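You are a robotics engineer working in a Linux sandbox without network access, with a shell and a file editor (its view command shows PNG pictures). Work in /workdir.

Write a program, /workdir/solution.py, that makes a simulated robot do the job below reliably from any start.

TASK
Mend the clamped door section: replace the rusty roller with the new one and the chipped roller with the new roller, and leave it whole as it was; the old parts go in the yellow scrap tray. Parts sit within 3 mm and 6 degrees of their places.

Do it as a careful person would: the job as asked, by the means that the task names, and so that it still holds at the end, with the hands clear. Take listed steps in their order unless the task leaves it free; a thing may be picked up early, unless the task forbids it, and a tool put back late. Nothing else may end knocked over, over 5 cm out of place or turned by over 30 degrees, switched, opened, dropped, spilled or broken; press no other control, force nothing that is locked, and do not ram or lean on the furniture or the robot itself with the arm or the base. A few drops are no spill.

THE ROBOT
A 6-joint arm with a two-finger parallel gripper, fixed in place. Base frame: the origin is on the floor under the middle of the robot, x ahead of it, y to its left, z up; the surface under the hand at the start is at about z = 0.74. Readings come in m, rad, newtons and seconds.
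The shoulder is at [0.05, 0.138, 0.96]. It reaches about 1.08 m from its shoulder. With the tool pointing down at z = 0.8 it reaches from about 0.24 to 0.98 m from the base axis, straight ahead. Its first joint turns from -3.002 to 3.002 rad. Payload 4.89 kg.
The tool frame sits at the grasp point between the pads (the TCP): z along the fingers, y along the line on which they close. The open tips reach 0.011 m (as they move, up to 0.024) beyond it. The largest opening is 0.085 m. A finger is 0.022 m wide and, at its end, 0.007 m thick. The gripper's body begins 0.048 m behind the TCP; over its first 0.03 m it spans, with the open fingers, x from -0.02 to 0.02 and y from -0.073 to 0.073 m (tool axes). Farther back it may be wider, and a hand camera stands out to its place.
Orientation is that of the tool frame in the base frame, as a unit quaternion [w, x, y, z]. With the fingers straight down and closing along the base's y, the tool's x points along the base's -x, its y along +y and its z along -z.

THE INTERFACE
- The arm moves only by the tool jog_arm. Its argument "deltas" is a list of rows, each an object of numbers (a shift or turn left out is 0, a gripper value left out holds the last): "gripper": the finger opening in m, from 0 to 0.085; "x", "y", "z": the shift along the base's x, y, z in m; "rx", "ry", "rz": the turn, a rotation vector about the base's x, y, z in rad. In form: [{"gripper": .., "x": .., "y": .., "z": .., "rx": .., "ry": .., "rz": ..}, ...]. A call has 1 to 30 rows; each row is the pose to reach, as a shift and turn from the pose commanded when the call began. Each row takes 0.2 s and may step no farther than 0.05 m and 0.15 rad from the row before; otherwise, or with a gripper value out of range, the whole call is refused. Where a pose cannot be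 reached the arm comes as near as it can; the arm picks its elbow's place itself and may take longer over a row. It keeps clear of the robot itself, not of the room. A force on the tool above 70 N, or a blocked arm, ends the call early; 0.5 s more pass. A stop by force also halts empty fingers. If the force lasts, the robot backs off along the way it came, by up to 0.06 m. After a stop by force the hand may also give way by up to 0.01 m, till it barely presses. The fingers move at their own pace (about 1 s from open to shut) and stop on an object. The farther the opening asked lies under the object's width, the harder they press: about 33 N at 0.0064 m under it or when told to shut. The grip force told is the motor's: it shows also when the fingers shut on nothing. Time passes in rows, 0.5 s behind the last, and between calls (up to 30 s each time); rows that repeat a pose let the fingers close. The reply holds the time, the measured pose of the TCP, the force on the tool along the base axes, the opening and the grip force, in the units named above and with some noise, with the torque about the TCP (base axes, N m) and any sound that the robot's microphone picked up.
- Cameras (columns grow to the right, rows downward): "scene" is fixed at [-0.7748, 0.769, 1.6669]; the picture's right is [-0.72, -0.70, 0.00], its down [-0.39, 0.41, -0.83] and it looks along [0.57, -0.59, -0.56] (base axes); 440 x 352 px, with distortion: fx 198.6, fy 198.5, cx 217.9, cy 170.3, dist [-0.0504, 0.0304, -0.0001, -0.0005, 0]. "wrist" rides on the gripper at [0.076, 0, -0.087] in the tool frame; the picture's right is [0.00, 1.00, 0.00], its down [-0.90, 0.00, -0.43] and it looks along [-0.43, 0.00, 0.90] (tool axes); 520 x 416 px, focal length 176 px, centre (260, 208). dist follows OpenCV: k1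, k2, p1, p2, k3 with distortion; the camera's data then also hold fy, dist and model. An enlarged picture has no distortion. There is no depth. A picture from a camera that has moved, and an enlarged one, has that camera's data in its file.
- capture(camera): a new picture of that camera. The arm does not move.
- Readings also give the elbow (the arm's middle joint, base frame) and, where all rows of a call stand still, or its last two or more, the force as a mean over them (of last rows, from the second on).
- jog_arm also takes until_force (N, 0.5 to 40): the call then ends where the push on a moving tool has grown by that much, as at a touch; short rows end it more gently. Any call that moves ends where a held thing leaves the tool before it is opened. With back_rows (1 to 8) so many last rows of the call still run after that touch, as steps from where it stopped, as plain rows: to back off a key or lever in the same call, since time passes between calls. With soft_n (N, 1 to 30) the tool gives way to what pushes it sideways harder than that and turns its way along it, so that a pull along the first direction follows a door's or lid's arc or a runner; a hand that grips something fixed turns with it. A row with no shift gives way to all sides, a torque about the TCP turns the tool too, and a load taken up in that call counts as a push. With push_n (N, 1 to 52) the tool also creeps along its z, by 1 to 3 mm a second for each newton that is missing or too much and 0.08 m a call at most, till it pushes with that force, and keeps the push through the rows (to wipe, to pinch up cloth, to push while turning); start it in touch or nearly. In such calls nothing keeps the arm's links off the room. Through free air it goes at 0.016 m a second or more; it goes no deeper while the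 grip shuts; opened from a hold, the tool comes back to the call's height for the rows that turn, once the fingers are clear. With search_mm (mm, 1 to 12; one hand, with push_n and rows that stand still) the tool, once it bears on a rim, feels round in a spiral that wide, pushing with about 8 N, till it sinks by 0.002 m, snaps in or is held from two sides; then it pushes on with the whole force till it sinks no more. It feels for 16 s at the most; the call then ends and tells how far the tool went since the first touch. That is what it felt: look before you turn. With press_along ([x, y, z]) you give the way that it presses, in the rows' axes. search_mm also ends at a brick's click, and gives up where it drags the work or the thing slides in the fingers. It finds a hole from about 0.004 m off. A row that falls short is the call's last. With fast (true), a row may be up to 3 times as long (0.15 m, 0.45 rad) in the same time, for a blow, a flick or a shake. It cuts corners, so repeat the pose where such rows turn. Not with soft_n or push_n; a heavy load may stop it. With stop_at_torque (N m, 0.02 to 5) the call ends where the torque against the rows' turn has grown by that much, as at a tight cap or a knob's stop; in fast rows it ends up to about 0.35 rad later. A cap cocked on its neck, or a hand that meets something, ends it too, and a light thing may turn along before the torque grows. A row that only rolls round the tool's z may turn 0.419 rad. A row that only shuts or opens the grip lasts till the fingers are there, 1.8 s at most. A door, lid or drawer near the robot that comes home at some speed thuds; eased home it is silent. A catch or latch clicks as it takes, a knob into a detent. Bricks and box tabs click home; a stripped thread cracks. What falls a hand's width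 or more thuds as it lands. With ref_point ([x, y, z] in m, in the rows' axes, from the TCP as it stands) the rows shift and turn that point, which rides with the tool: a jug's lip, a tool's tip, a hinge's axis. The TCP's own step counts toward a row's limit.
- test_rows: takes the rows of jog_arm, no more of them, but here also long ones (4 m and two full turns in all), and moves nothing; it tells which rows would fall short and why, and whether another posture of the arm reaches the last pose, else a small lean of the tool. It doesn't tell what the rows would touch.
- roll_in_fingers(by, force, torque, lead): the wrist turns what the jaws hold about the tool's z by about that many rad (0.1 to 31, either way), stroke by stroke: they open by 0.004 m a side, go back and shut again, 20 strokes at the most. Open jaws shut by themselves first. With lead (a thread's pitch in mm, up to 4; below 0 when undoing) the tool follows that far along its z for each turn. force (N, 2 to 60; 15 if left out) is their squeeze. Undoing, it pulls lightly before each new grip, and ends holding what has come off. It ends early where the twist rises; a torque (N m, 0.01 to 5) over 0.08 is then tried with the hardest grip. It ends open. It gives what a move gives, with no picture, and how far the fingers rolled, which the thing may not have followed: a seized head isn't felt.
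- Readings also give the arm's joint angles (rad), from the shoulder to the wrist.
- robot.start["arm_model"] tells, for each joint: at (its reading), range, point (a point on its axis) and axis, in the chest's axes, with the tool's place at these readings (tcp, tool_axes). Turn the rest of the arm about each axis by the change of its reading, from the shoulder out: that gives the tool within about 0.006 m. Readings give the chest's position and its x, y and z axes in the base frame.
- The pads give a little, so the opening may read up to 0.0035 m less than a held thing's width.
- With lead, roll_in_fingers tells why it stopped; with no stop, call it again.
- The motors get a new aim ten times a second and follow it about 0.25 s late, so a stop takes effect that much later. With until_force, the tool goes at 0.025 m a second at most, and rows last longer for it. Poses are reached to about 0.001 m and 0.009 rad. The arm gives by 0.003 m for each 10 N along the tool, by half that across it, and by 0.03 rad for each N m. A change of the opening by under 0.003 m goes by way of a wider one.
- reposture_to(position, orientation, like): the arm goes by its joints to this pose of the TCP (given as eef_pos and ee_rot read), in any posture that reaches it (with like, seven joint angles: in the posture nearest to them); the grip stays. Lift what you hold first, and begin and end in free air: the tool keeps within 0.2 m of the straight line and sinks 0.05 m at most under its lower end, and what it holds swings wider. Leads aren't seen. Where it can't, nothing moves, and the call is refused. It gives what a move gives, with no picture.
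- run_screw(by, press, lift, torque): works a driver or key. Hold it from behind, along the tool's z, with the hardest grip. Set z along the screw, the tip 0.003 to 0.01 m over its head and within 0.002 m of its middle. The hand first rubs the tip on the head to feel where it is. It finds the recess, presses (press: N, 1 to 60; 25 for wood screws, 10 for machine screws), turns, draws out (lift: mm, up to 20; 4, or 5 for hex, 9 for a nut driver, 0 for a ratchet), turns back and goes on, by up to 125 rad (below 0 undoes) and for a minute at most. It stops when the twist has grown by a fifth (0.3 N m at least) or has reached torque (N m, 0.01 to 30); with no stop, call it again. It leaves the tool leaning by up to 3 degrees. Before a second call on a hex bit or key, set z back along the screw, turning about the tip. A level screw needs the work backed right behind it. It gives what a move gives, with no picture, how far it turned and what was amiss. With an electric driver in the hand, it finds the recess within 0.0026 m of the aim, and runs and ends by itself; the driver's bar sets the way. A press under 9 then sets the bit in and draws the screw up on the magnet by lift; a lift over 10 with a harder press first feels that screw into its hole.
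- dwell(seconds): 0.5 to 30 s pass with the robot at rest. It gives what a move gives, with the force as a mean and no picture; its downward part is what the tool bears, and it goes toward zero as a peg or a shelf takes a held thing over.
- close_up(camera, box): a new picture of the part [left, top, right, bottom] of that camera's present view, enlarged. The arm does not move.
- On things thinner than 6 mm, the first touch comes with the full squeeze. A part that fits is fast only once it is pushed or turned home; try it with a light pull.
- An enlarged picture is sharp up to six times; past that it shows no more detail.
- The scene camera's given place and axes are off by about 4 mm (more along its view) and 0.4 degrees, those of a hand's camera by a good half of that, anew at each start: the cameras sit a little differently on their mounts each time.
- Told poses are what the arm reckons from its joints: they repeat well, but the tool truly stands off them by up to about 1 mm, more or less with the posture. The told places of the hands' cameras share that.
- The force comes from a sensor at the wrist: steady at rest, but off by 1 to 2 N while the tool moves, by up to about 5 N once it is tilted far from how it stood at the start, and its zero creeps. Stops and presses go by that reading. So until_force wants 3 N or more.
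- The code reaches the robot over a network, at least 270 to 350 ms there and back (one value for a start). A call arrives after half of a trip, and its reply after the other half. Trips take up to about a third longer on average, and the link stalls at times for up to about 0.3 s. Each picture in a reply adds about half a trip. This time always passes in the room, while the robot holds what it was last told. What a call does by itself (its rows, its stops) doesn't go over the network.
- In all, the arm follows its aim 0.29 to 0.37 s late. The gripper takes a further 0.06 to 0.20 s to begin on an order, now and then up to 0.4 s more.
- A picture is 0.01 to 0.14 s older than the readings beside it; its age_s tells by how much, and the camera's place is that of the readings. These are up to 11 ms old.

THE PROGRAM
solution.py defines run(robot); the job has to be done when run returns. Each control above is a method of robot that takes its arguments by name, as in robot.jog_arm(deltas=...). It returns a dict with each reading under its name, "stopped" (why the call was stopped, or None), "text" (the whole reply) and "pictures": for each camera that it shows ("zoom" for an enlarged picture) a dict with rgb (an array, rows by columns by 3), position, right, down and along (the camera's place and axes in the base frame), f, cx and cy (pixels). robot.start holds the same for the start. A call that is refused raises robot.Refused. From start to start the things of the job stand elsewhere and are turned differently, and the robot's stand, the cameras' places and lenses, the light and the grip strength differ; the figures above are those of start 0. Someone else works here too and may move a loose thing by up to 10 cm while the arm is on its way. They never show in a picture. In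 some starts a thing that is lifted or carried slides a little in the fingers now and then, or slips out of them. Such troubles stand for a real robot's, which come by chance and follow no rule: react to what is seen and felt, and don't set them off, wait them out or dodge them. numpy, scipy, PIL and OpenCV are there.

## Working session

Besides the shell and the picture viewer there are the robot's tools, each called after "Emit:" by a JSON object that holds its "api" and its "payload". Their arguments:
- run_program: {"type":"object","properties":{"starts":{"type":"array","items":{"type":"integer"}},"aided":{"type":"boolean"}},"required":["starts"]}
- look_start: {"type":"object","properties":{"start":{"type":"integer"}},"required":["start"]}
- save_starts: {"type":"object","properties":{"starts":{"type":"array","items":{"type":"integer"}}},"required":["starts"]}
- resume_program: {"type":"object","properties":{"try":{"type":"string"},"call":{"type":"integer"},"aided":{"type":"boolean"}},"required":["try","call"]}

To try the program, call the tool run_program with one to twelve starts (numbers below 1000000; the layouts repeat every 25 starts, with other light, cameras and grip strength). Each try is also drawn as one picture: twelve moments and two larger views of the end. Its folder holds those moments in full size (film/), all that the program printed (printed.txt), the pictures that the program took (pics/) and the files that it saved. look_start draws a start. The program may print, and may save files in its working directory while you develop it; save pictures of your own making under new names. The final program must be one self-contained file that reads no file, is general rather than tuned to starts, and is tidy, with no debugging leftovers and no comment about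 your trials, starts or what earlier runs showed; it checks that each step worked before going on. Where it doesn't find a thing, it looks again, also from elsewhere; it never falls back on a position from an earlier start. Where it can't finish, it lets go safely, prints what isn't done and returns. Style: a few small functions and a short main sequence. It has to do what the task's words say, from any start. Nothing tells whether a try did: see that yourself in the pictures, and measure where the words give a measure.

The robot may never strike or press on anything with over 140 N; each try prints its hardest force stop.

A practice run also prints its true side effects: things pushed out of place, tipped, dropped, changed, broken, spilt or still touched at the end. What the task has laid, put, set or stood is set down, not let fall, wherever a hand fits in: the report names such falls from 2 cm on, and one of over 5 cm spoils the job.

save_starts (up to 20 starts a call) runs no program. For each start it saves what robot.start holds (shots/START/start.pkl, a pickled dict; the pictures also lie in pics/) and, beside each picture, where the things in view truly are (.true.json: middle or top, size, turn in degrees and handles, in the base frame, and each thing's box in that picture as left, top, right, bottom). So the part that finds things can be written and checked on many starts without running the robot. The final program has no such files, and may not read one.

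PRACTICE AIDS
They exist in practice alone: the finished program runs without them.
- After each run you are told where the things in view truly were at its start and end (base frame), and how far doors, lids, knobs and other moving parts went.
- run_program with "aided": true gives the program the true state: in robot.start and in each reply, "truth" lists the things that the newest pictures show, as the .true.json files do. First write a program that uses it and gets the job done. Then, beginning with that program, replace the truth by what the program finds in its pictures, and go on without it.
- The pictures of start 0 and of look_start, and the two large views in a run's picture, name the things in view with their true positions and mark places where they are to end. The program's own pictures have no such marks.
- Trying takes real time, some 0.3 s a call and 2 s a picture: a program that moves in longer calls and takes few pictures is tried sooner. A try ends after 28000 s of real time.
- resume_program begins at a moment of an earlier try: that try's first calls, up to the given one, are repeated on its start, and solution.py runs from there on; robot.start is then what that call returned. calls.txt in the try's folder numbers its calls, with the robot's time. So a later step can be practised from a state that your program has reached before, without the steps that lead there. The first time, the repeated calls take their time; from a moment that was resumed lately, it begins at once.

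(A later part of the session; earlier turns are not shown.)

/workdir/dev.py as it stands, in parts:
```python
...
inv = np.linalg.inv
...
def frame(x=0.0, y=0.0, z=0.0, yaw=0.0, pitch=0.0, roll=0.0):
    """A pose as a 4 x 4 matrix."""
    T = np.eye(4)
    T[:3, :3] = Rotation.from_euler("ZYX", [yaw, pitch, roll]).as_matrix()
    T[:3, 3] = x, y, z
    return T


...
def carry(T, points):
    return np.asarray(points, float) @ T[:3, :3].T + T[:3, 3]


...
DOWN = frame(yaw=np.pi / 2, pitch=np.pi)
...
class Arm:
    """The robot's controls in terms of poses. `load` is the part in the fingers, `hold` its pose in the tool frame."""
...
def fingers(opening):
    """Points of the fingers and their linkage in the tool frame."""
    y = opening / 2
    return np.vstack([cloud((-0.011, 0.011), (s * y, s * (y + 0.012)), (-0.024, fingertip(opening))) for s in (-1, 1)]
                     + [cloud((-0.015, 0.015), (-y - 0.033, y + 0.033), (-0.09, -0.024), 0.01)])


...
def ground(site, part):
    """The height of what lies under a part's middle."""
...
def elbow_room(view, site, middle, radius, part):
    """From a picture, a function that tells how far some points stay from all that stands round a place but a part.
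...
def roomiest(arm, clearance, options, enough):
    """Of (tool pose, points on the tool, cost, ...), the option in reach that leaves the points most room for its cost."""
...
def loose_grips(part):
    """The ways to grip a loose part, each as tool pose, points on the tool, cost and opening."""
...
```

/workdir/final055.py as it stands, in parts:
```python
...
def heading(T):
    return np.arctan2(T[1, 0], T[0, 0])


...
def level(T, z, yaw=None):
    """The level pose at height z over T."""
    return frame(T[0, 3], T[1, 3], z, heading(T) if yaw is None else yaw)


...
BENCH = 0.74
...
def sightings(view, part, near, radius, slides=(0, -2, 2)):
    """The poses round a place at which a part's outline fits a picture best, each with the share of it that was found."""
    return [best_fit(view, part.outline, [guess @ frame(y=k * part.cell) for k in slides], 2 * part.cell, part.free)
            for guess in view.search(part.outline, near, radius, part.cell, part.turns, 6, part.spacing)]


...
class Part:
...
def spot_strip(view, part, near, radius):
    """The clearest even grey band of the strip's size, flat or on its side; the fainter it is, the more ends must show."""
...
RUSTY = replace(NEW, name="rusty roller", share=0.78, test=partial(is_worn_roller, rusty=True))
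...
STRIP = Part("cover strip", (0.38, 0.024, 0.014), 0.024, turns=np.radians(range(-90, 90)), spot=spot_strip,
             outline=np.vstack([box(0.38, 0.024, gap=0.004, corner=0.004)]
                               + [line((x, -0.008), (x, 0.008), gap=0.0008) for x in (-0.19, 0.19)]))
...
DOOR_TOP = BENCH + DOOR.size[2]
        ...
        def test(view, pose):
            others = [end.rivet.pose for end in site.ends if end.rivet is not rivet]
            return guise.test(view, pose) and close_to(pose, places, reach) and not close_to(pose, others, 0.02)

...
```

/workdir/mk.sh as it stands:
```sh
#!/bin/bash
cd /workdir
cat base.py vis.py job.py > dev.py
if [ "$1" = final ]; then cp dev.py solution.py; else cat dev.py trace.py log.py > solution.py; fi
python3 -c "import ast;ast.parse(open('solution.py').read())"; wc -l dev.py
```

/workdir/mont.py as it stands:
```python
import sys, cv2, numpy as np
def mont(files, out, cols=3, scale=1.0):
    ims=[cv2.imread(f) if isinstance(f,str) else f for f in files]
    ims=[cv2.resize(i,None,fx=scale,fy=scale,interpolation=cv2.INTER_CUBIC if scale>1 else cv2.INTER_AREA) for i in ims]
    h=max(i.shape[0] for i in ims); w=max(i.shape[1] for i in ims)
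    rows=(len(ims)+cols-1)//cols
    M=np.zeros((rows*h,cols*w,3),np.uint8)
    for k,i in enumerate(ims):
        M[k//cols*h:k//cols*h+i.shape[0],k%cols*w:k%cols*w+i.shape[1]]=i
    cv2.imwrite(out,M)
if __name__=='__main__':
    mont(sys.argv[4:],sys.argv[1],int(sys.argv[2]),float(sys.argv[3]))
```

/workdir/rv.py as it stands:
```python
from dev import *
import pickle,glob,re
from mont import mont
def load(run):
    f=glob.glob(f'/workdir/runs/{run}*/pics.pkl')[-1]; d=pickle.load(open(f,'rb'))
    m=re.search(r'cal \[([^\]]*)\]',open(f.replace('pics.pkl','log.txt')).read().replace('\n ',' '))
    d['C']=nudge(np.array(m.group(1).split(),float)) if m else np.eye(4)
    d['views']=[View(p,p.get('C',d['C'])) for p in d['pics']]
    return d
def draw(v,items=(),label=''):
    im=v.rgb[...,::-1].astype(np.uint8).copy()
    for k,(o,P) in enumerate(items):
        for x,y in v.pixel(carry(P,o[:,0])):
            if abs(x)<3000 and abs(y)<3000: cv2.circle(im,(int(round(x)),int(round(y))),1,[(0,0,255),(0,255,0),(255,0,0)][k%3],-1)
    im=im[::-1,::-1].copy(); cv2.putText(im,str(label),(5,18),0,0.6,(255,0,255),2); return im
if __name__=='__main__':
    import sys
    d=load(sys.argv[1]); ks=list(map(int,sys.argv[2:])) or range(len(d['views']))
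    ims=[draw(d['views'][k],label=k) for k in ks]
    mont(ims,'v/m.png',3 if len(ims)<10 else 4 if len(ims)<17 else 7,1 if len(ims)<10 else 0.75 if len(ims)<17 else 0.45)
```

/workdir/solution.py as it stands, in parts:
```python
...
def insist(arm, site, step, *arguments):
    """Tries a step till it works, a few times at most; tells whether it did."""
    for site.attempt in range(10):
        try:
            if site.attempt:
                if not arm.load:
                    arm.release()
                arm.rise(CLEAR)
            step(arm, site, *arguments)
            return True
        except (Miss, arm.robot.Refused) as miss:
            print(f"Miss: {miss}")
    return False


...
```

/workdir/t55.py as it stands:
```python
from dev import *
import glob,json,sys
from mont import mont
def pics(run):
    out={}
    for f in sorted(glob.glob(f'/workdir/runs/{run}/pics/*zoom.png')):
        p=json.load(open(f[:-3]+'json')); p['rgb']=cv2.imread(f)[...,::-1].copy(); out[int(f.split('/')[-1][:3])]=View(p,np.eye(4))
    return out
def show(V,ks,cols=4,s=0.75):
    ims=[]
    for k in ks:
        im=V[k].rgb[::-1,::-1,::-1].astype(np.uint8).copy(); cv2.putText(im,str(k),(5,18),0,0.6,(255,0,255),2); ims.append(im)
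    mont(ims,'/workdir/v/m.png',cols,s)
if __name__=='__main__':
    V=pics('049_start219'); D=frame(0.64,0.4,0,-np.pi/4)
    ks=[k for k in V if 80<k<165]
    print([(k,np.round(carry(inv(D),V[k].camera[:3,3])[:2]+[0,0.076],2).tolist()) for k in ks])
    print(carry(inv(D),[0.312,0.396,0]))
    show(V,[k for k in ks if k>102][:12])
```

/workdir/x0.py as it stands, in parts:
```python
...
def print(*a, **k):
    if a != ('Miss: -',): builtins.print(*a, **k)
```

Emit:
{"api": "run_program", "payload": {"starts": [240,241,242,243,244,245,246,247,248,249]}}

```text
start 240: the program ran to its end; ended at 708 s after 310 calls; force stops 0; side effects: none; picture: runs/057_start240/film.png
truly, at the start (base frame, m): new roller middle [0.481, 0.797, 0.749], turned 109.0 degrees; new roller middle [0.633, 0.682, 0.749], turned -164.0 degrees; cover strip middle [0.711, 0.47, 0.799], turned -45.0 degrees; rusty roller middle [0.587, 0.579, 0.777], turned -45.0 degrees; chipped roller middle [0.82, 0.346, 0.777], turned -45.0 degrees; yellow scrap tray top [0.89, 0.162, 0.744], turned -33.0 degrees
truly, at the end (base frame, m): new roller middle [0.82, 0.346, 0.777], turned -45.0 degrees; new roller middle [0.587, 0.58, 0.777], turned -45.0 degrees; cover strip middle [0.711, 0.47, 0.799], turned -45.0 degrees; rusty roller middle [0.908, 0.19, 0.753], turned -33.0 degrees; chipped roller middle [0.873, 0.136, 0.753], turned -33.0 degrees; yellow scrap tray top [0.89, 0.162, 0.744], turned -33.0 degrees; new roller wheel middle [0.577, 0.57, 0.777], turned to -1.9 degrees (shut 0.0, open 360.0); end block middle [0.396, 0.814, 0.752], turned -42.0 degrees; leaflet middle [0.941, 0.629, 0.875], turned -40.0 degrees; grease tub middle [0.587, 0.926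, 0.775], turned -33.0 degrees; new roller wheel middle [0.811, 0.337, 0.777], turned to 6.6 degrees (shut 0.0, open 360.0); axle cap middle [0.414, 0.88, 0.747], turned -45.0 degrees
truly, parts that move: chipped roller wheel turns from 0 (shut) to 360 (open) degrees: 0 at the start, 0 to 0 on the way, 0 at the end; rusty roller wheel turns from 0 (shut) to 360 (open) degrees: 0 at the start, 0 to 0 on the way, 0 at the end; new roller wheel turns from 0 (shut) to 360 (open) degrees: 0 at the start, -2 to 6.7 on the way, -1.9 at the end; new roller wheel turns from 0 (shut) to 360 (open) degrees: 0 at the start, 0 to 0 on the way, 0 at the end; new roller wheel turns from 0 (shut) to 360 (open) degrees: 0 at the start, 0 to 0 on the way, 0 at the end; new roller wheel turns from 0 (shut) to 360 (open) degrees: -1.9 at the start, -1.9 to -1.9 on the way, -1.9 at the end; new roller wheel turns from 0 (shut) to 360 (open) degrees: 6.6 at the start, 6.6 to 6.6 on the way, 6.6 at the end
Miss: the cover strip slipped out of the fingers
Miss: the rivet slipped out of the fingers
Miss: the rivet is not in the fingers
The door section is mended.

start 241: the program ran to its end; ended at 558 s after 235 calls; force stops 0; side effects: none; picture: runs/057_start241/film.png
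truly, at the start (base frame, m): new roller middle [0.322, 0.693, 0.749], turned -110.0 degrees; new roller middle [0.501, 0.688, 0.749], turned -91.0 degrees; cover strip middle [0.569, 0.4, 0.799], turned -45.0 degrees; rusty roller middle [0.445, 0.509, 0.777], turned -45.0 degrees; chipped roller middle [0.678, 0.275, 0.777], turned -45.0 degrees; yellow scrap tray top [0.889, 0.198, 0.744], turned -25.0 degrees; chipped roller wheel middle [0.669, 0.266, 0.777], turned to 0.0 degrees (shut 0.0, open 360.0); rusty roller wheel middle [0.436, 0.499, 0.777], turned to 0.0 degrees (shut 0.0, open 360.0)
truly, at the end (base frame, m): new roller middle [0.678, 0.276, 0.777], turned -45.0 degrees; new roller middle [0.445, 0.509, 0.777], turned -45.0 degrees; cover strip middle [0.569, 0.4, 0.799], turned -45.0 degrees; rusty roller middle [0.903, 0.229, 0.753], turned -26.0 degrees; chipped roller middle [0.875, 0.171, 0.753], turned -26.0 degrees; yellow scrap tray top [0.889, 0.198, 0.744], turned -25.0 degrees; new roller wheel middle [0.669, 0.266, 0.777], turned to 28.3 degrees (shut 0.0, open 360.0); chipped roller wheel middle [0.869, 0.159, 0.753], turned to 0.0 degrees (shut 0.0, open 360.0); rusty roller wheel middle [0.897, 0.217, 0.753], turned to 0.0 degrees (shut 0.0, open 360.0); yellow scrap tray middle [0.889, 0.198, 0.755], turned -25.0 degrees; new roller wheel middle [0.435, 0.5, 0.777], turned to -6.0 degrees (shut 0.0, open 360.0); leaflet middle [0.812, 0.642, 0.875], turned -44.0 degrees
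truly, parts that move: chipped roller wheel turns from 0 (shut) to 360 (open) degrees: 0 at the start, 0 to 0 on the way, 0 at the end; rusty roller wheel turns from 0 (shut) to 360 (open) degrees: 0 at the start, 0 to 0 on the way, 0 at the end; new roller wheel turns from 0 (shut) to 360 (open) degrees: 0 at the start, -6.1 to 0 on the way, -6 at the end; new roller wheel turns from 0 (shut) to 360 (open) degrees: 0 at the start, -0.1 to 0 on the way, -0.1 at the end; new roller wheel turns from 0 (shut) to 360 (open) degrees: 0 at the start, 0 to 0 on the way, 0 at the end; new roller wheel turns from 0 (shut) to 360 (open) degrees: -6 at the start, -6 to -6 on the way, -6 at the end; new roller wheel turns from 0 (shut) to 360 (open) degrees: -6 at the start, -6 to -6 on the way, -6 at the end; new roller wheel turns from 0 (shut) to 360 (open) degrees: -0.1 at the start, -0.1 to -0.1 on the way, -0.1 at the end
The door section is mended.

start 242: the program ran to its end; ended at 1372 s after 649 calls; force stops 0; side effects: none; picture: runs/057_start242/film.png
truly, at the start (base frame, m): new roller middle [0.425, 0.759, 0.749], turned 87.0 degrees; new roller middle [0.306, 0.842, 0.749], turned 162.0 degrees; cover strip middle [0.534, 0.506, 0.799], turned -45.0 degrees; rusty roller middle [0.41, 0.615, 0.777], turned -45.0 degrees; yellow scrap tray top [0.804, 0.285, 0.744], turned -45.0 degrees
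truly, at the end (base frame, m): cover strip middle [0.361, 0.331, 0.747], turned -40.0 degrees; rusty roller middle [0.232, 0.479, 0.758], turned -59.0 degrees; chipped roller middle [0.643, 0.381, 0.777], turned -45.0 degrees; yellow scrap tray top [0.804, 0.285, 0.744], turned -45.0 degrees; yellow scrap tray middle [0.804, 0.285, 0.755], turned -45.0 degrees; seal box middle [1.075, 0.467, 0.782], turned -49.0 degrees
truly, parts that move: rusty roller wheel turns from 0 (shut) to 360 (open) degrees: 0 at the start, -2.5 to 22.2 on the way, 22.2 at the end; chipped roller wheel turns from 0 (shut) to 360 (open) degrees: 0 at the start, 0 to 0 on the way, 0 at the end; new roller wheel turns from 0 (shut) to 360 (open) degrees: 0 at the start, 0 to 0 on the way, 0 at the end; new roller wheel turns from 0 (shut) to 360 (open) degrees: 0 at the start, 0 to 0 on the way, 0 at the end; new roller wheel turns from 0 (shut) to 360 (open) degrees: 0 at the start, 0 to 0 on the way, 0 at the end
Miss: the cover strip slipped out of the fingers
Miss: the rusty roller slipped out of the fingers
Miss: the rusty roller is not in the fingers
Miss: no rusty roller was found
Miss: no rusty roller was found
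Miss: the rusty roller is not in the fingers
Miss: no rusty roller was found
Miss: no rusty roller was found
Miss: no rusty roller was found
Miss: no rusty roller was found
Miss: no rusty roller was found
Not done: put the rusty roller in the tray; slide a new roller in; push its rivet home; draw the chipped roller's rivet; put the chipped roller in the tray; slide a new roller in; push its rivet home; put the cover strip back

start 243: the program ran to its end; ended at 561 s after 235 calls; force stops 0; side effects: none; picture: runs/057_start243/film.png
truly, at the start (base frame, m): new roller middle [0.446, 0.776, 0.749], turned -88.0 degrees; new roller middle [0.58, 0.737, 0.749], turned -38.0 degrees; cover strip middle [0.64, 0.541, 0.799], turned -45.0 degrees; rusty roller middle [0.516, 0.65, 0.777], turned -45.0 degrees; chipped roller middle [0.749, 0.417, 0.777], turned -45.0 degrees; yellow scrap tray top [0.943, 0.298, 0.744], turned -22.0 degrees; rusty roller wheel middle [0.506, 0.641, 0.777], turned to 0.0 degrees (shut 0.0, open 360.0)
truly, at the end (base frame, m): new roller middle [0.749, 0.418, 0.777], turned -45.0 degrees; new roller middle [0.515, 0.651, 0.777], turned -45.0 degrees; cover strip middle [0.64, 0.541, 0.799], turned -45.0 degrees; rusty roller middle [0.952, 0.325, 0.753], turned -22.0 degrees; chipped roller middle [0.93, 0.27, 0.753], turned -22.0 degrees; yellow scrap tray top [0.943, 0.298, 0.744], turned -22.0 degrees; new roller wheel middle [0.739, 0.408, 0.777], turned to -3.3 degrees (shut 0.0, open 360.0); rusty roller wheel middle [0.947, 0.312, 0.753], turned to 0.0 degrees (shut 0.0, open 360.0); yellow scrap tray middle [0.943, 0.298, 0.755], turned -22.0 degrees; chipped roller wheel middle [0.925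, 0.257, 0.753], turned to 0.0 degrees (shut 0.0, open 360.0); new roller wheel middle [0.506, 0.642, 0.777], turned to 0.1 degrees (shut 0.0, open 360.0); leaflet middle [0.875, 0.784, 0.875], turned -48.0 degrees
truly, parts that move: rusty roller wheel turns from 0 (shut) to 360 (open) degrees: 0 at the start, 0 to 0 on the way, 0 at the end; chipped roller wheel turns from 0 (shut) to 360 (open) degrees: 0 at the start, 0 to 0 on the way, 0 at the end; new roller wheel turns from 0 (shut) to 360 (open) degrees: 0 at the start, -3.3 to 0.1 on the way, -3.3 at the end; new roller wheel turns from 0 (shut) to 360 (open) degrees: 0 at the start, 0 to 0 on the way, 0 at the end; new roller wheel turns from 0 (shut) to 360 (open) degrees: 0 at the start, 0 to 0 on the way, 0 at the end; new roller wheel turns from 0 (shut) to 360 (open) degrees: 0.1 at the start, 0.1 to 0.1 on the way, 0.1 at the end; new roller wheel turns from 0 (shut) to 360 (open) degrees: 0.1 at the start, 0.1 to 0.1 on the way, 0.1 at the end; new roller wheel turns from 0 (shut) to 360 (open) degrees: 0.1 at the start, 0.1 to 0.1 on the way, 0.1 at the end
The door section is mended.

start 244: the program ran to its end; ended at 537 s after 234 calls; force stops 0; side effects: none; picture: runs/057_start244/film.png
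truly, at the start (base frame, m): new roller middle [0.374, 0.697, 0.749], turned 58.0 degrees; new roller middle [0.514, 0.606, 0.749], turned -53.0 degrees; cover strip middle [0.64, 0.4, 0.799], turned -45.0 degrees; rusty roller middle [0.516, 0.509, 0.777], turned -45.0 degrees; chipped roller middle [0.749, 0.276, 0.777], turned -45.0 degrees; yellow scrap tray top [0.932, 0.292, 0.744], turned -52.0 degrees; rusty roller wheel middle [0.506, 0.499, 0.777], turned to 0.0 degrees (shut 0.0, open 360.0); chipped roller wheel middle [0.74, 0.266, 0.777], turned to 0.0 degrees (shut 0.0, open 360.0); leaflet middle [0.788, 0.616, 0.875], turned -36.0 degrees
truly, at the end (base frame, m): new roller middle [0.749, 0.276, 0.777], turned -45.0 degrees; new roller middle [0.516, 0.509, 0.777], turned -45.0 degrees; cover strip middle [0.64, 0.4, 0.799], turned -45.0 degrees; rusty roller middle [0.956, 0.312, 0.753], turned -52.0 degrees; chipped roller middle [0.907, 0.273, 0.753], turned -51.0 degrees; yellow scrap tray top [0.932, 0.292, 0.744], turned -52.0 degrees; new roller wheel middle [0.506, 0.5, 0.777], turned to -1.6 degrees (shut 0.0, open 360.0); leaflet middle [0.788, 0.616, 0.875], turned -36.0 degrees; end block middle [0.325, 0.744, 0.752], turned -42.0 degrees; grease tub middle [0.516, 0.856, 0.775], turned -33.0 degrees; new roller wheel middle [0.74, 0.266, 0.777], turned to -0.1 degrees (shut 0.0, open 360.0); axle cap middle [0.343, 0.81, 0.747], turned -45.0 degrees
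truly, parts that move: rusty roller wheel turns from 0 (shut) to 360 (open) degrees: 0 at the start, 0 to 0 on the way, -0 at the end; chipped roller wheel turns from 0 (shut) to 360 (open) degrees: 0 at the start, 0 to 0 on the way, 0 at the end; new roller wheel turns from 0 (shut) to 360 (open) degrees: 0 at the start, -1.6 to 0 on the way, -0.1 at the end; new roller wheel turns from 0 (shut) to 360 (open) degrees: 0 at the start, 0 to 0 on the way, 0 at the end; new roller wheel turns from 0 (shut) to 360 (open) degrees: 0 at the start, 0 to 0 on the way, 0 at the end; new roller wheel turns from 0 (shut) to 360 (open) degrees: -45.7 at the start, -45.7 to -45.7 on the way, -45.7 at the end; new roller wheel turns from 0 (shut) to 360 (open) degrees: -45.8 at the start, -45.8 to -45.8 on the way, -45.8 at the end; new roller wheel turns from 0 (shut) to 360 (open) degrees: -44.6 at the start, -44.6 to -44.6 on the way, -44.6 at the end
The door section is mended.

start 245: the program ran to its end; ended at 741 s after 324 calls; force stops 0; side effects: none; picture: runs/057_start245/film.png
truly, at the start (base frame, m): new roller middle [0.45, 0.837, 0.749], turned 153.0 degrees; new roller middle [0.57, 0.725, 0.749], turned -123.0 degrees; cover strip middle [0.64, 0.541, 0.799], turned -45.0 degrees; chipped roller middle [0.749, 0.417, 0.777], turned -45.0 degrees; yellow scrap tray top [0.924, 0.412, 0.744], turned -44.0 degrees
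truly, at the end (base frame, m): new roller middle [0.749, 0.417, 0.777], turned -45.0 degrees; new roller middle [0.516, 0.651, 0.777], turned -45.0 degrees; cover strip middle [0.64, 0.541, 0.799], turned -45.0 degrees; rusty roller middle [0.944, 0.435, 0.753], turned -45.0 degrees; chipped roller middle [0.901, 0.389, 0.753], turned -44.0 degrees; yellow scrap tray top [0.924, 0.412, 0.744], turned -44.0 degrees; new roller wheel middle [0.506, 0.641, 0.777], turned to -0.4 degrees (shut 0.0, open 360.0); leaflet middle [0.836, 0.749, 0.875], turned -40.0 degrees; end block middle [0.326, 0.885, 0.752], turned -42.0 degrees; grease tub middle [0.516, 0.997, 0.775], turned -33.0 degrees; new roller wheel middle [0.739, 0.408, 0.777], turned to 19.5 degrees (shut 0.0, open 360.0); axle cap middle [0.343, 0.951, 0.747], turned -45.0 degrees
truly, parts that move: chipped roller wheel turns from 0 (shut) to 360 (open) degrees: 0 at the start, 0 to 0 on the way, 0 at the end; rusty roller wheel turns from 0 (shut) to 360 (open) degrees: 0 at the start, 0 to 0 on the way, 0 at the end; new roller wheel turns from 0 (shut) to 360 (open) degrees: 0 at the start, -0.6 to 19.5 on the way, -0.4 at the end; new roller wheel turns from 0 (shut) to 360 (open) degrees: 0 at the start, 0 to 0 on the way, 0 at the end; new roller wheel turns from 0 (shut) to 360 (open) degrees: 0 at the start, 0 to 0 on the way, 0 at the end; new roller wheel turns from 0 (shut) to 360 (open) degrees: -0.4 at the start, -0.4 to -0.4 on the way, -0.4 at the end; new roller wheel turns from 0 (shut) to 360 (open) degrees: 4.5 at the start, 4.5 to 4.5 on the way, 4.5 at the end; new roller wheel turns from 0 (shut) to 360 (open) degrees: 19.3 at the start, 19.3 to 19.3 on the way, 19.3 at the end
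Miss: the new roller slipped out of the fingers
Miss: the new roller slipped out of the fingers
Miss: the rivet slipped out of the fingers
The door section is mended.

start 246: the program ran to its end; ended at 591 s after 248 calls; force stops 0; side effects: none; picture: runs/057_start246/film.png
truly, at the start (base frame, m): new roller middle [0.473, 0.704, 0.749], turned -123.0 degrees; new roller middle [0.479, 0.275, 0.749], turned 134.0 degrees; cover strip middle [0.64, 0.4, 0.799], turned -45.0 degrees; rusty roller middle [0.516, 0.509, 0.777], turned -45.0 degrees; chipped roller middle [0.749, 0.276, 0.777], turned -45.0 degrees; yellow scrap tray top [0.884, 0.137, 0.744], turned -63.0 degrees
truly, at the end (base frame, m): new roller middle [0.516, 0.51, 0.777], turned -45.0 degrees; new roller middle [0.749, 0.276, 0.777], turned -45.0 degrees; cover strip middle [0.64, 0.4, 0.799], turned -45.0 degrees; rusty roller middle [0.912, 0.152, 0.753], turned -63.0 degrees; chipped roller middle [0.855, 0.123, 0.753], turned -63.0 degrees; yellow scrap tray top [0.884, 0.137, 0.744], turned -63.0 degrees; new roller wheel middle [0.506, 0.5, 0.777], turned to -11.0 degrees (shut 0.0, open 360.0); end block middle [0.325, 0.744, 0.752], turned -42.0 degrees; grease tub middle [0.516, 0.856, 0.775], turned -33.0 degrees; new roller wheel middle [0.739, 0.267, 0.777], turned to 19.8 degrees (shut 0.0, open 360.0); axle cap middle [0.343, 0.81, 0.747], turned -45.0 degrees
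truly, parts that move: chipped roller wheel turns from 0 (shut) to 360 (open) degrees: 0 at the start, 0 to 0 on the way, 0 at the end; rusty roller wheel turns from 0 (shut) to 360 (open) degrees: 0 at the start, 0 to 0 on the way, 0 at the end; new roller wheel turns from 0 (shut) to 360 (open) degrees: 0 at the start, -11 to 19.8 on the way, -11 at the end; new roller wheel turns from 0 (shut) to 360 (open) degrees: -10.8 at the start, -10.8 to -10.8 on the way, -10.8 at the end; new roller wheel turns from 0 (shut) to 360 (open) degrees: 0 at the start, 0 to 0 on the way, 0 at the end; new roller wheel turns from 0 (shut) to 360 (open) degrees: -11 at the start, -11 to -11 on the way, -11 at the end; new roller wheel turns from 0 (shut) to 360 (open) degrees: 19.8 at the start, 19.8 to 19.8 on the way, 19.8 at the end
The door section is mended.

start 247: the program ran to its end; ended at 621 s after 275 calls; force stops 0; side effects: none; picture: runs/057_start247/film.png
truly, at the start (base frame, m): new roller middle [0.497, 0.784, 0.749], turned -16.0 degrees; new roller middle [0.666, 0.7, 0.749], turned -161.0 degrees; cover strip middle [0.711, 0.47, 0.799], turned -45.0 degrees; rusty roller middle [0.587, 0.579, 0.777], turned -45.0 degrees; chipped roller middle [0.82, 0.346, 0.777], turned -45.0 degrees; yellow scrap tray top [1.035, 0.303, 0.744], turned -77.0 degrees
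truly, at the end (base frame, m): new roller middle [0.82, 0.347, 0.777], turned -45.0 degrees; new roller middle [0.587, 0.579, 0.777], turned -45.0 degrees; cover strip middle [0.711, 0.47, 0.799], turned -45.0 degrees; rusty roller middle [1.069, 0.312, 0.753], turned -76.0 degrees; chipped roller middle [1.003, 0.296, 0.753], turned -77.0 degrees; yellow scrap tray top [1.035, 0.303, 0.744], turned -77.0 degrees; new roller wheel middle [0.577, 0.57, 0.777], turned to 25.5 degrees (shut 0.0, open 360.0); leaflet middle [0.905, 0.702, 0.875], turned -47.0 degrees; end block middle [0.396, 0.814, 0.752], turned -42.0 degrees; grease tub middle [0.587, 0.926, 0.775], turned -33.0 degrees; new roller wheel middle [0.81, 0.337, 0.777], turned to 0.0 degrees (shut 0.0, open 360.0); axle cap middle [0.414, 0.88, 0.747], turned -45.0 degrees
truly, parts that move: chipped roller wheel turns from 0 (shut) to 360 (open) degrees: 0 at the start, 0 to 0 on the way, -0 at the end; rusty roller wheel turns from 0 (shut) to 360 (open) degrees: 0 at the start, 0 to 0 on the way, 0 at the end; new roller wheel turns from 0 (shut) to 360 (open) degrees: 0 at the start, -3.7 to 25.5 on the way, 0 at the end; new roller wheel turns from 0 (shut) to 360 (open) degrees: 0 at the start, 0 to 0 on the way, 0 at the end; new roller wheel turns from 0 (shut) to 360 (open) degrees: 0 at the start, 0 to 0 on the way, 0 at the end; new roller wheel turns from 0 (shut) to 360 (open) degrees: -0.1 at the start, -0.1 to -0.1 on the way, -0.1 at the end; new roller wheel turns from 0 (shut) to 360 (open) degrees: -0 at the start, -0 to -0 on the way, -0 at the end; new roller wheel turns from 0 (shut) to 360 (open) degrees: -3.7 at the start, -3.7 to -3.7 on the way, -3.7 at the end
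Miss: the rivet slipped out of the fingers
Miss: the new roller slipped out of the fingers
The door section is mended.

start 248: the program ran to its end; ended at 573 s after 245 calls; force stops 0; side effects: none; picture: runs/057_start248/film.png
truly, at the start (base frame, m): new roller middle [0.617, 0.733, 0.749], turned -151.0 degrees; new roller middle [0.534, 0.768, 0.749], turned 40.0 degrees; cover strip middle [0.675, 0.506, 0.799], turned -45.0 degrees; rusty roller middle [0.551, 0.615, 0.777], turned -45.0 degrees; chipped roller middle [0.785, 0.381, 0.777], turned -45.0 degrees; yellow scrap tray top [0.953, 0.293, 0.744], turned -8.0 degrees; chipped roller wheel middle [0.775, 0.372, 0.777], turned to 0.0 degrees (shut 0.0, open 360.0)
truly, at the end (base frame, m): new roller middle [0.785, 0.381, 0.777], turned -45.0 degrees; new roller middle [0.552, 0.615, 0.777], turned -45.0 degrees; cover strip middle [0.675, 0.506, 0.799], turned -45.0 degrees; rusty roller middle [0.959, 0.322, 0.753], turned -8.0 degrees; chipped roller middle [0.95, 0.26, 0.753], turned -8.0 degrees; yellow scrap tray top [0.953, 0.292, 0.744], turned -8.0 degrees; new roller wheel middle [0.542, 0.605, 0.777], turned to 5.5 degrees (shut 0.0, open 360.0); end block middle [0.361, 0.849, 0.752], turned -42.0 degrees; leaflet middle [0.914, 0.683, 0.875], turned -49.0 degrees; grease tub middle [0.552, 0.962, 0.775], turned -33.0 degrees; new roller wheel middle [0.776, 0.372, 0.777], turned to 0.0 degrees (shut 0.0, open 360.0); axle cap middle [0.378, 0.916, 0.747], turned -45.0 degrees
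truly, parts that move: chipped roller wheel turns from 0 (shut) to 360 (open) degrees: 0 at the start, 0 to 0 on the way, 0 at the end; rusty roller wheel turns from 0 (shut) to 360 (open) degrees: 0 at the start, 0 to 0 on the way, -0 at the end; new roller wheel turns from 0 (shut) to 360 (open) degrees: 0 at the start, -0.4 to 5.6 on the way, 5.5 at the end; new roller wheel turns from 0 (shut) to 360 (open) degrees: 0 at the start, 0 to 0 on the way, 0 at the end; new roller wheel turns from 0 (shut) to 360 (open) degrees: 0 at the start, 0 to 0 on the way, 0 at the end; new roller wheel turns from 0 (shut) to 360 (open) degrees: 1.8 at the start, 1.8 to 1.8 on the way, 1.8 at the end; new roller wheel turns from 0 (shut) to 360 (open) degrees: 5.5 at the start, 5.5 to 5.5 on the way, 5.5 at the end; new roller wheel turns from 0 (shut) to 360 (open) degrees: 5.5 at the start, 5.5 to 5.5 on the way, 5.5 at the end
Miss: the new roller is not where it was
The door section is mended.

start 249: the program ran to its end; ended at 585 s after 245 calls; force stops 0; side effects: none; picture: runs/057_start249/film.png
truly, at the start (base frame, m): new roller middle [0.649, 0.395, 0.749], turned 127.0 degrees; new roller middle [0.541, 0.74, 0.749], turned 162.0 degrees; cover strip middle [0.746, 0.506, 0.799], turned -45.0 degrees; rusty roller middle [0.622, 0.615, 0.777], turned -45.0 degrees; chipped roller middle [0.855, 0.381, 0.777], turned -45.0 degrees; yellow scrap tray top [0.975, 0.272, 0.744], turned -38.0 degrees; chipped roller wheel middle [0.846, 0.372, 0.777], turned to 0.0 degrees (shut 0.0, open 360.0)
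truly, at the end (base frame, m): new roller middle [0.855, 0.381, 0.777], turned -45.0 degrees; new roller middle [0.622, 0.615, 0.777], turned -45.0 degrees; cover strip middle [0.746, 0.506, 0.799], turned -45.0 degrees; rusty roller middle [0.991, 0.293, 0.753], turned -37.0 degrees; chipped roller middle [0.956, 0.247, 0.753], turned -37.0 degrees; yellow scrap tray top [0.975, 0.273, 0.744], turned -38.0 degrees; new roller wheel middle [0.613, 0.606, 0.777], turned to 25.1 degrees (shut 0.0, open 360.0); leaflet middle [0.888, 0.662, 0.875], turned -55.0 degrees; end block middle [0.432, 0.849, 0.752], turned -42.0 degrees; grease tub middle [0.622, 0.962, 0.775], turned -33.0 degrees; new roller wheel middle [0.846, 0.372, 0.777], turned to 20.3 degrees (shut 0.0, open 360.0); axle cap middle [0.449, 0.916, 0.747], turned -45.0 degrees
truly, parts that move: chipped roller wheel turns from 0 (shut) to 360 (open) degrees: 0 at the start, 0 to 0 on the way, 0 at the end; rusty roller wheel turns from 0 (shut) to 360 (open) degrees: 0 at the start, 0 to 0 on the way, -0 at the end; new roller wheel turns from 0 (shut) to 360 (open) degrees: 0 at the start, 0 to 0 on the way, 0 at the end; new roller wheel turns from 0 (shut) to 360 (open) degrees: 0 at the start, 0 to 0 on the way, 0 at the end; new roller wheel turns from 0 (shut) to 360 (open) degrees: 0 at the start, 0 to 25.1 on the way, 25.1 at the end; new roller wheel turns from 0 (shut) to 360 (open) degrees: 25 at the start, 25 to 25 on the way, 25 at the end; new roller wheel turns from 0 (shut) to 360 (open) degrees: 25.1 at the start, 25.1 to 25.1 on the way, 25.1 at the end; new roller wheel turns from 0 (shut) to 360 (open) degrees: 20.3 at the start, 20.3 to 20.3 on the way, 20.3 at the end
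The door section is mended.
```

```bash
cd /workdir && cat > t63.py <<'E'
from t55 import *
V=pics('057_start242'); D=frame(0.534,0.506,0,-np.pi/4)
print(carry(inv(D),[0.232,0.479,0]),carry(inv(D),[0.361,0.331,0]))
ks=[k for k in V if 50<k<260]
print([(k,np.round(carry(inv(D),V[k].camera[:3,3])[:2]+[0,0.076],2).tolist()) for k in ks])
E
python3 t63.py; sed -n 60,135p runs/057_start242/calls.txt | cut -c1-130
```

```text
[-0.19445436 -0.23263813  0.        ] [ 0.00141421 -0.24607316  0.        ]
[(81, [0.3, 0.0]), (83, [0.35, 0.04]), (96, [0.35, 0.04]), (98, [0.35, 0.04]), (101, [-0.17, -0.13]), (103, [-0.18, -0.21]), (105, [-0.16, -0.13]), (107, [-0.17, -0.13]), (110, [-0.18, -0.21]), (112, [-0.08, -0.18]), (124, [0.35, 0.04]), (126, [0.35, 0.04]), (129, [-0.18, -0.21]), (131, [-0.18, -0.23]), (133, [-0.18, -0.21]), (135, [-0.18, -0.23]), (137, [-0.18, -0.21]), (139, [-0.18, -0.23]), (142, [-0.15, 0.0]), (144, [-0.15, 0.0]), (146, [-0.33, -0.06]), (148, [-0.33, -0.06]), (150, [-0.33, -0.18]), (153, [-0.0, -0.18]), (155, [-0.33, 0.09]), (157, [-0.0, 0.12]), (160, [0.33, -0.18]), (162, [0.33, 0.09]), (164, [-0.33, -0.18]), (166, [-0.0, -0.18]), (169, [-0.33, 0.08]), (171, [-0.0, 0.12]), (173, [0.33, -0.18]), (175, [0.33, 0.09]), (178, [-0.17, -0.05]), (180, [-0.5, -0.05]), (182, [0.17, -0.05]), (184, [-0.17, 0.13]), (187, [-0.5, 0.06]), (189, [0.17, 0.17]), (191, [0.5, -0.05]), (193, [0.5, 0.06]), (196, [-0.17, -0.05]), (198, [-0.5, -0.05]), (200, [0.17, -0.05]), (202, [-0.17, 0.13]), (204, [-0.5, 0.05]), (207, [0.17, 0.17]), (209, [0.5, -0.05]), (211, [0.5, 0.06]), (214, [0.35, 0.04]), (216, [0.35, 0.04]), (218, [-0.18, -0.21]), (221, [-0.18, -0.23]), (223, [-0.18, -0.21]), (225, [-0.18, -0.21]), (227, [-0.18, -0.22]), (229, [-0.15, 0.0]), (231, [-0.15, 0.0]), (233, [-0.33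, -0.06]), (235, [-0.32, -0.06]), (237, [-0.33, -0.18]), (240, [-0.0, -0.18]), (242, [-0.33, 0.09]), (244, [-0.0, 0.12]), (246, [0.33, -0.18]), (249, [0.33, 0.08]), (251, [-0.33, -0.18]), (253, [-0.0, -0.18]), (255, [-0.33, 0.08]), (257, [-0.0, 0.12]), (259, [0.33, -0.18])]
60 146.7 s jog_arm
61 147.0 s close_up
62 149.4 s jog_arm
63 149.7 s close_up
64 154.5 s jog_arm
65 155.9 s jog_arm
66 161.1 s jog_arm
67 163.0 s jog_arm
68 167.2 s jog_arm
69 170.0 s jog_arm
70 172.0 s jog_arm
71 173.3 s jog_arm
72 177.6 s jog_arm
73 177.9 s close_up
74 180.0 s jog_arm
75 180.4 s close_up
76 185.1 s jog_arm
77 185.4 s close_up
78 188.1 s jog_arm
79 188.5 s close_up
80 191.0 s jog_arm
81 191.4 s close_up
82 192.9 s jog_arm
83 193.3 s close_up
84 196.4 s jog_arm
85 196.8 s close_up
86 201.3 s jog_arm
87 201.7 s close_up
88 204.2 s jog_arm
89 206.0 s jog_arm
90 207.3 s jog_arm
91 212.5 s jog_arm
92 215.5 s jog_arm
93 217.8 s jog_arm
94 219.6 s jog_arm
95 221.0 s jog_arm
96 225.2 s jog_arm
97 225.6 s close_up
98 227.8 s jog_arm
99 228.1 s close_up
100 233.1 s jog_arm
101 233.4 s close_up
102 235.6 s jog_arm
103 236.0 s close_up
104 237.8 s jog_arm
105 238.1 s close_up
106 239.9 s jog_arm
107 240.2 s close_up
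108 241.8 s jog_arm
109 242.1 s close_up
110 244.7 s jog_arm
111 245.0 s close_up
112 247.8 s jog_arm
113 248.1 s close_up
114 250.8 s jog_arm
115 251.1 s close_up
116 253.4 s jog_arm
117 253.9 s close_up
118 255.7 s jog_arm
119 256.1 s close_up
120 258.0 s jog_arm
121 258.4 s close_up
122 262.9 s jog_arm
123 263.2 s close_up
124 268.0 s jog_arm
125 268.3 s close_up
126 272.6 s jog_arm
127 272.9 s close_up
128 277.8 s jog_arm
129 278.2 s close_up
130 282.1 s jog_arm
131 282.5 s close_up
132 288.5 s jog_arm
133 288.9 s close_up
134 292.2 s jog_arm
135 292.6 s close_up
```

```bash
cd /workdir && cat > t63.py <<'E'
from t55 import *
V=pics('057_start242'); D=frame(0.534,0.506,0,-np.pi/4)
show(V,[101,103,107,110,112,129,131,133,135,218,225,227])
E
python3 t63.py; ls runs/057_start242/pics | sed -n 1,8p; ls runs/057_start242/pics | tail -3
```

```text
000_scene.json
000_scene.png
000_wrist.json
000_wrist.png
002_zoom.json
002_zoom.png
005_zoom.json
005_zoom.png
707_zoom.png
709_zoom.json
709_zoom.png
```

View /workdir/v/m.png

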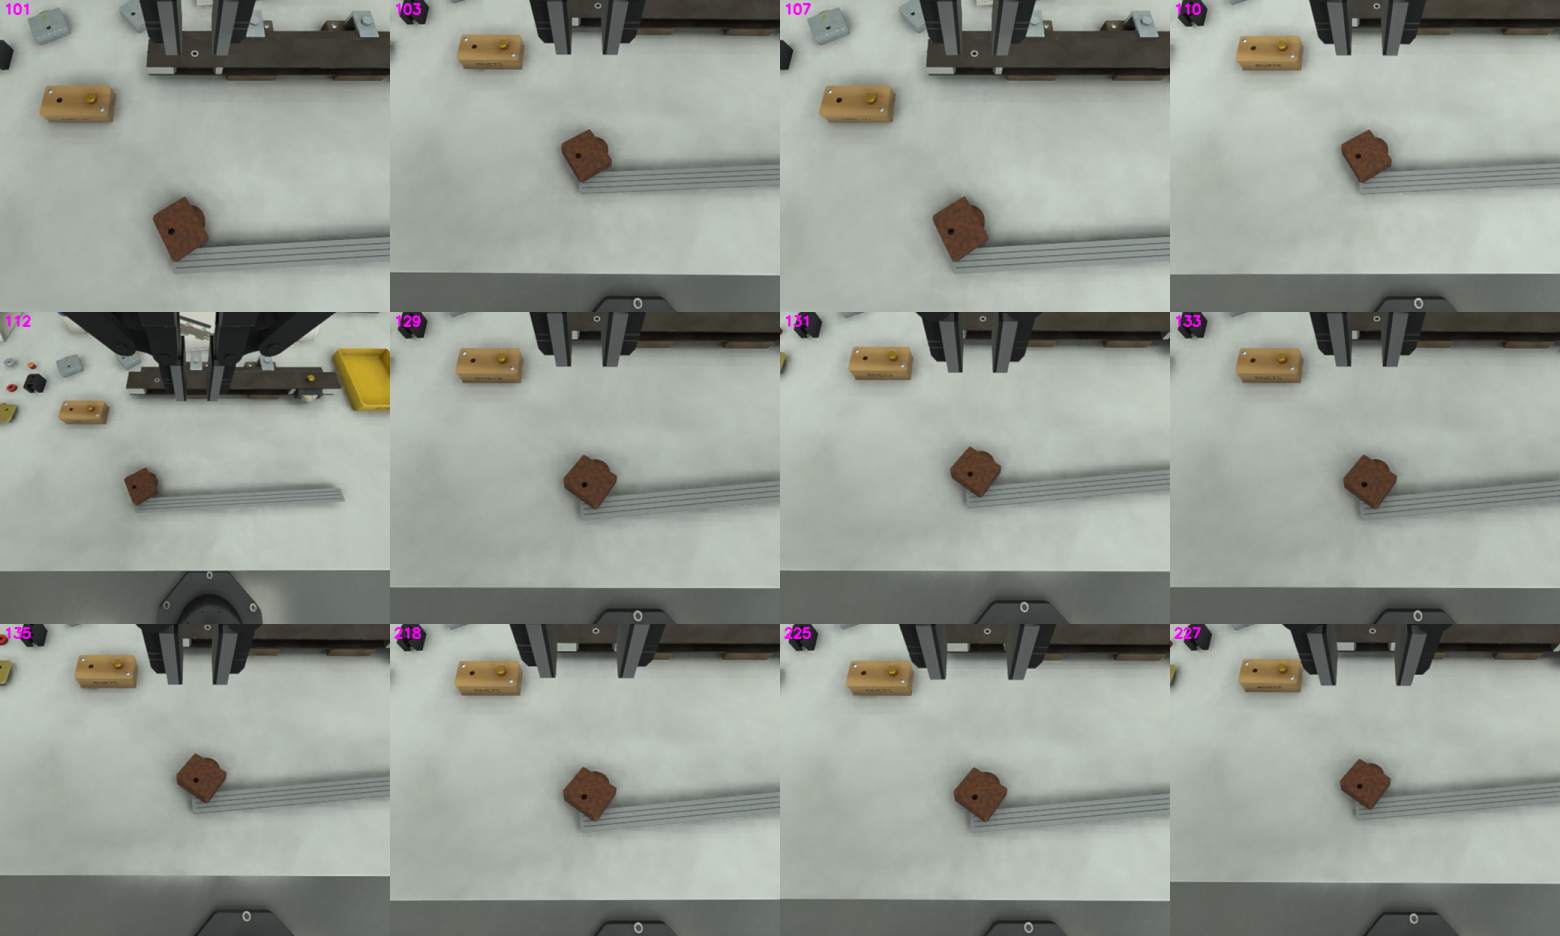

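```bash
cd /workdir && cat e9.py; ./mk.sh; sed -i 's/attempt in range(10):/attempt in range(3):/' solution.py
```

```text
def again(arm, site, roller, pocket):
    let_go(arm, site); take_loose_roller(arm, site, roller, pocket)

def leave(arm, pose):
    part = arm.load; goal = pose @ inv(arm.hold)
    travel(arm, frame(0, 0, 0.02) @ goal)
    arm.feel(frame(z=-0.015) @ goal, 3, 0.0015)
    arm.release(); arm.grip(0.085)
    arm.go(arm.aim @ frame(z=-0.06)); arm.rise(CLEAR + 0.04)
    part.upset = True

def edge(arm, site, roller, rng, place):
    D = site.door; turn = rng.choice([0, 0, np.pi, np.pi / 2])
    let_go(arm, site); locate(arm, site, roller)
    mid = frame(0, 0, -0.015) @ frame(z=fingertip(0.066)) @ DOWN
    spot_ = free_place(arm, site, replace(roller, boxes=None, size=(0.09, 0.09, 0.019)), mid, (0, -0.13))
    take(arm, roller, frame(0, 0, -0.015, 0 if abs(heading(inv(D) @ roller.pose)) < 1.57 else np.pi) @ frame(z=fingertip(0.066)) @ DOWN, last_look=True)
    set_down(arm, min((spot_ @ frame(yaw=-turn + e) for e in (np.pi / 2, -np.pi / 2)), key=lambda T: abs(arm.posture(T @ inv(arm.hold))[1])))
    grip = frame(0, 0, -0.005, turn, roll=-0.9) @ frame(z=fingertip(0.08) - 0.001) @ DOWN
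    if abs(abs(turn) - np.pi / 2) < 0.1: grip = frame(0, -0.0035) @ grip
    take(arm, roller, grip, opening=0.08)
    leave(arm, level(place, BENCH + 0.03) @ frame(pitch=0.3 * (turn == 0) * rng.choice([-1, 1]), roll=1.5) @ frame(yaw=-turn) @ frame(z=0.0095))

def lean(arm, foot, tilt):
    """Wheel end on the bench at foot, the back raised toward +y."""
    leave(arm, level(foot, BENCH + 0.003) @ frame(roll=tilt) @ frame(0, 0.028, 0.019))

def run(robot):
    arm, site = setup(robot); D = site.door
    rng = np.random.default_rng(int(abs(D[0, 3] * 1e6))); U = rng.uniform
    insist(arm, site, park_strip)
    end = site.ends[0]; roller = end.new; py = (inv(D) @ site.parking)[1, 3]
    locate(arm, site, site.tray)
    def under(arm):
        goal = level(D @ frame(U(-0.008, 0.008), -0.06, 0, U(-0.2, 0.2)), BENCH + 0.0205) @ inv(arm.hold)
        travel(arm, goal); arm.feel(frame(*D[:3, 1] * U(0.03, 0.04)) @ goal, 5); arm.release(); arm.rise(CLEAR); roller.upset = True
    cases = dict(
        foot=lambda: lean(arm, D @ frame(rng.choice([-0.08, 0.08]) + U(-0.02, 0.02), -0.062, 0, U(-0.3, 0.3)), 0.62),
        edge=lambda: edge(arm, site, roller, rng, D @ frame(U(-0.1, 0.1), -0.052, 0, U(-0.5, 0.5))),
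        strip=lambda: lean(arm, D @ frame(U(-0.1, 0.1), py - 0.052, 0, U(-0.6, 0.6)), 0.5),
        under=lambda: under(arm),
        block=lambda: lean(arm, site.block.pose @ frame(U(-0.02, 0.02), -0.062, 0, U(-0.3, 0.3)), 0.68),
        edge2=lambda: edge(arm, site, roller, rng, D @ frame(rng.choice([-1, 1]) * U(0.1, 0.2), -0.072, 0, U(-0.7, 0.7))))
    if not insist(arm, site, again, roller, end.pocket): return
    for k in rng.permutation(list(cases)):
        try: cases[k]()
        except Miss as m:
            print('setup', m); let_go(arm, site); arm.release()
        note('== drop', k); n = _S['n']; _S['tag'] = k
        print(k, 'pic', len(_S['pics']), nearest(arm, site, 'new roller', roller.pose))
        roller.pose = frame(*U(-0.06, 0.06, 2)) @ roller.pose
        if not after_slip(arm, site, again, roller, end.pocket): return
        print('  calls', _S['n'] - n)
    let_go(arm, site)
1259 dev.py
```

Emit:
{"api": "run_program", "payload": {"starts": [242]}}

```text
start 242: the program ran to its end; ended at 945 s after 399 calls; force stops 0; side effects: none; picture: runs/058_start242/film.png
truly, at the start (base frame, m): new roller middle [0.425, 0.759, 0.749], turned 87.0 degrees; new roller middle [0.306, 0.842, 0.749], turned 162.0 degrees; cover strip middle [0.534, 0.506, 0.799], turned -45.0 degrees; rusty roller middle [0.41, 0.615, 0.777], turned -45.0 degrees; yellow scrap tray top [0.804, 0.285, 0.744], turned -45.0 degrees
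truly, at the end (base frame, m): new roller middle [0.41, 0.615, 0.777], turned -45.0 degrees; new roller middle [0.643, 0.382, 0.777], turned -45.0 degrees; cover strip middle [0.534, 0.506, 0.799], turned -45.0 degrees; rusty roller middle [0.827, 0.309, 0.753], turned -45.0 degrees; chipped roller middle [0.781, 0.263, 0.753], turned -45.0 degrees; yellow scrap tray top [0.804, 0.285, 0.744], turned -45.0 degrees; new roller wheel middle [0.634, 0.372, 0.777], turned to 0.3 degrees (shut 0.0, open 360.0); chipped roller wheel middle [0.772, 0.254, 0.753], turned to 0.0 degrees (shut 0.0, open 360.0); rusty roller wheel middle [0.818, 0.3, 0.753], turned to -0.0 degrees (shut 0.0, open 360.0); yellow scrap tray middle [0.804, 0.285, 0.755], turned -45.0 degrees; leaflet middle [0.729, 0.651, 0.875], turned -38.0 degrees; new roller wheel middle [0.401, 0.605, 0.777], turned to -4.2 degrees (shut 0.0, open 360.0)
truly, parts that move: rusty roller wheel turns from 0 (shut) to 360 (open) degrees: 0 at the start, 0 to 0 on the way, -0 at the end; chipped roller wheel turns from 0 (shut) to 360 (open) degrees: 0 at the start, 0 to 0 on the way, 0 at the end; new roller wheel turns from 0 (shut) to 360 (open) degrees: 0 at the start, -4.2 to 2.1 on the way, 0.3 at the end; new roller wheel turns from 0 (shut) to 360 (open) degrees: 0 at the start, 0 to 0 on the way, 0 at the end; new roller wheel turns from 0 (shut) to 360 (open) degrees: 0 at the start, 0 to 0 on the way, 0 at the end; new roller wheel turns from 0 (shut) to 360 (open) degrees: -4.2 at the start, -4.2 to -4.2 on the way, -4.2 at the end; new roller wheel turns from 0 (shut) to 360 (open) degrees: 0.3 at the start, 0.3 to 0.3 on the way, 0.3 at the end
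Miss: the cover strip slipped out of the fingers
Miss: the rivet slipped out of the fingers
Miss: the cover strip slipped out of the fingers
Miss: the cover strip slipped out of the fingers
The door section is mended.
```

```bash
cd /workdir && cp final055.py solution.py && cat > t63.py <<'E'
from t55 import *
from rv import draw
V=pics('057_start242'); D=frame(0.534,0.506,DOOR_TOP,-np.pi/4)
def p(T): 
    if T is None: return None
    E=inv(level(D,0))@T; return np.round(np.r_[E[:3,3],np.degrees(heading(E))],3).tolist()
print([(k,np.round(carry(inv(D),V[k].camera[:3,3])[:2]+[0,0.076],2).tolist()) for k in V if k<84])
ims=[]
for k in [101,103,105,107,110,129,131,133,135,218,221,227]:
    v=V[k]; near=level(D@frame(-0.18,-0.22),BENCH+0.019)
    s=sorted(sightings(v,RUSTY,near,0.12),key=lambda s:-s[1])[:1]
    print(k,[(p(a),round(b,2),RUSTY.test(v,a)) for a,b in s], p(spot_strip(v,STRIP,level(D@frame(0,-0.25),BENCH+0.014),0.05)))
    ims.append(draw(v,[(RUSTY.outline,s[0][0])],k))
mont(ims,'v/m.png',4,0.75)
E
python3 t63.py
```

```text
[(2, [-0.06, -0.23]), (5, [-0.0, 0.01]), (8, [-0.3, -0.05]), (10, [-0.32, -0.06]), (13, [-0.25, 0.01]), (17, [-0.4, 0.01]), (21, [-0.18, 0.0]), (23, [0.18, 0.0]), (26, [0.0, -0.18]), (44, [-0.18, -0.23]), (46, [0.18, -0.23]), (81, [0.3, 0.0]), (83, [0.35, 0.04])]
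101 [([-0.183, -0.211, 0.759, 120.269], np.float64(0.9), True)] None
103 [([-0.183, -0.209, 0.759, 123.757], np.float64(0.76), True)] None
105 [([-0.183, -0.211, 0.759, 120.116], np.float64(0.88), True)] None
107 [([-0.183, -0.211, 0.759, 120.484], np.float64(0.85), True)] None
110 [([-0.182, -0.209, 0.759, 123.421], np.float64(0.81), True)] None
129 [([-0.176, -0.225, 0.759, 143.335], np.float64(0.78), True)] None
131 [([-0.176, -0.224, 0.759, 143.627], np.float64(0.8), True)] None
133 [([-0.176, -0.224, 0.759, 141.353], np.float64(0.76), True)] None
135 [([-0.175, -0.223, 0.759, 140.258], np.float64(0.78), True)] None
218 [([-0.176, -0.224, 0.759, 141.013], np.float64(0.76), True)] None
221 [([-0.176, -0.224, 0.759, 143.837], np.float64(0.78), True)] None
227 [([-0.176, -0.224, 0.759, 143.555], np.float64(0.8), True)] None
```

```bash
cd /workdir && cat > t64.py <<'E'
from t55 import *
from rv import draw
import pickle
V=pics('057_start242'); D=frame(0.534,0.506,DOOR_TOP,-np.pi/4)
def p(T): 
    if T is None: return None
    E=inv(level(D,0))@T; return np.round(np.r_[E[:3,3],np.degrees(heading(E))],3).tolist()
st=pickle.load(open(sorted(glob.glob('shots/*/start.pkl'))[0],'rb'))
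arm=Arm(SimpleNamespace(start=st))
site=SimpleNamespace(door=D,strip=replace(STRIP,pose=level(D@frame(0,-0.23),BENCH+0.014)),attempt=1,strays=[])
site.things=[site.strip]
ims=[]
for k,att in [(110,1),(131,2),(131,3),(227,4)]:
    v=V[k]; near=level(D@frame(-0.18,-0.22),BENCH+0.019)
    pose=sorted(sightings(v,RUSTY,near,0.12),key=lambda s:-s[1])[0][0]
    g=replace(RUSTY,pose=pose,view=v,upset=True)
    print('ground',ground(site,g))
    cl=elbow_room(v,site,pose,0.2,g)
    tool,points,cost,opening=roomiest(arm,cl,loose_grips(g),(0.012,0.004,0.008,0.002)[att%4])
    G=inv(pose)@tool@inv(DOWN)
    print(k,np.round(G[:3,3],4),np.degrees(heading(G)),np.degrees(np.arccos(G[2,2])),cost,opening,cl(carry(tool,points)))
    f=fingers(opening); f=f[f[:,2]>0.005]; o=np.stack([f,f],1)
    ims.append(draw(v,[(RUSTY.outline,pose),(o,tool),(STRIP.outline,site.strip.pose)],k))
mont(ims,'v/m.png',2,1.2)
E
python3 t64.py
```

```text
ground 0.74
110 [ 0.0245 -0.0099  0.0039] -105.00000000000001 0.0 0.02816636604999529 0.08444400707293909 0.007804753950173545
ground 0.754
131 [ 0.0299 -0.0114  0.0064] -105.00000000000001 17.188733853924724 0.029656666497459187 0.08444400707293909 0.0036560978859868885
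ground 0.754
131 [ 0.0272 -0.0107  0.0053] -105.00000000000001 8.59436692696228 0.028942437545896 0.08444400707293909 0.0017009264785374522
ground 0.754
227 [ 0.0226 -0.0142  0.0059] -120.00000000000001 25.783100780887036 0.03331949624657566 0.085 0.0037482875293668554
```

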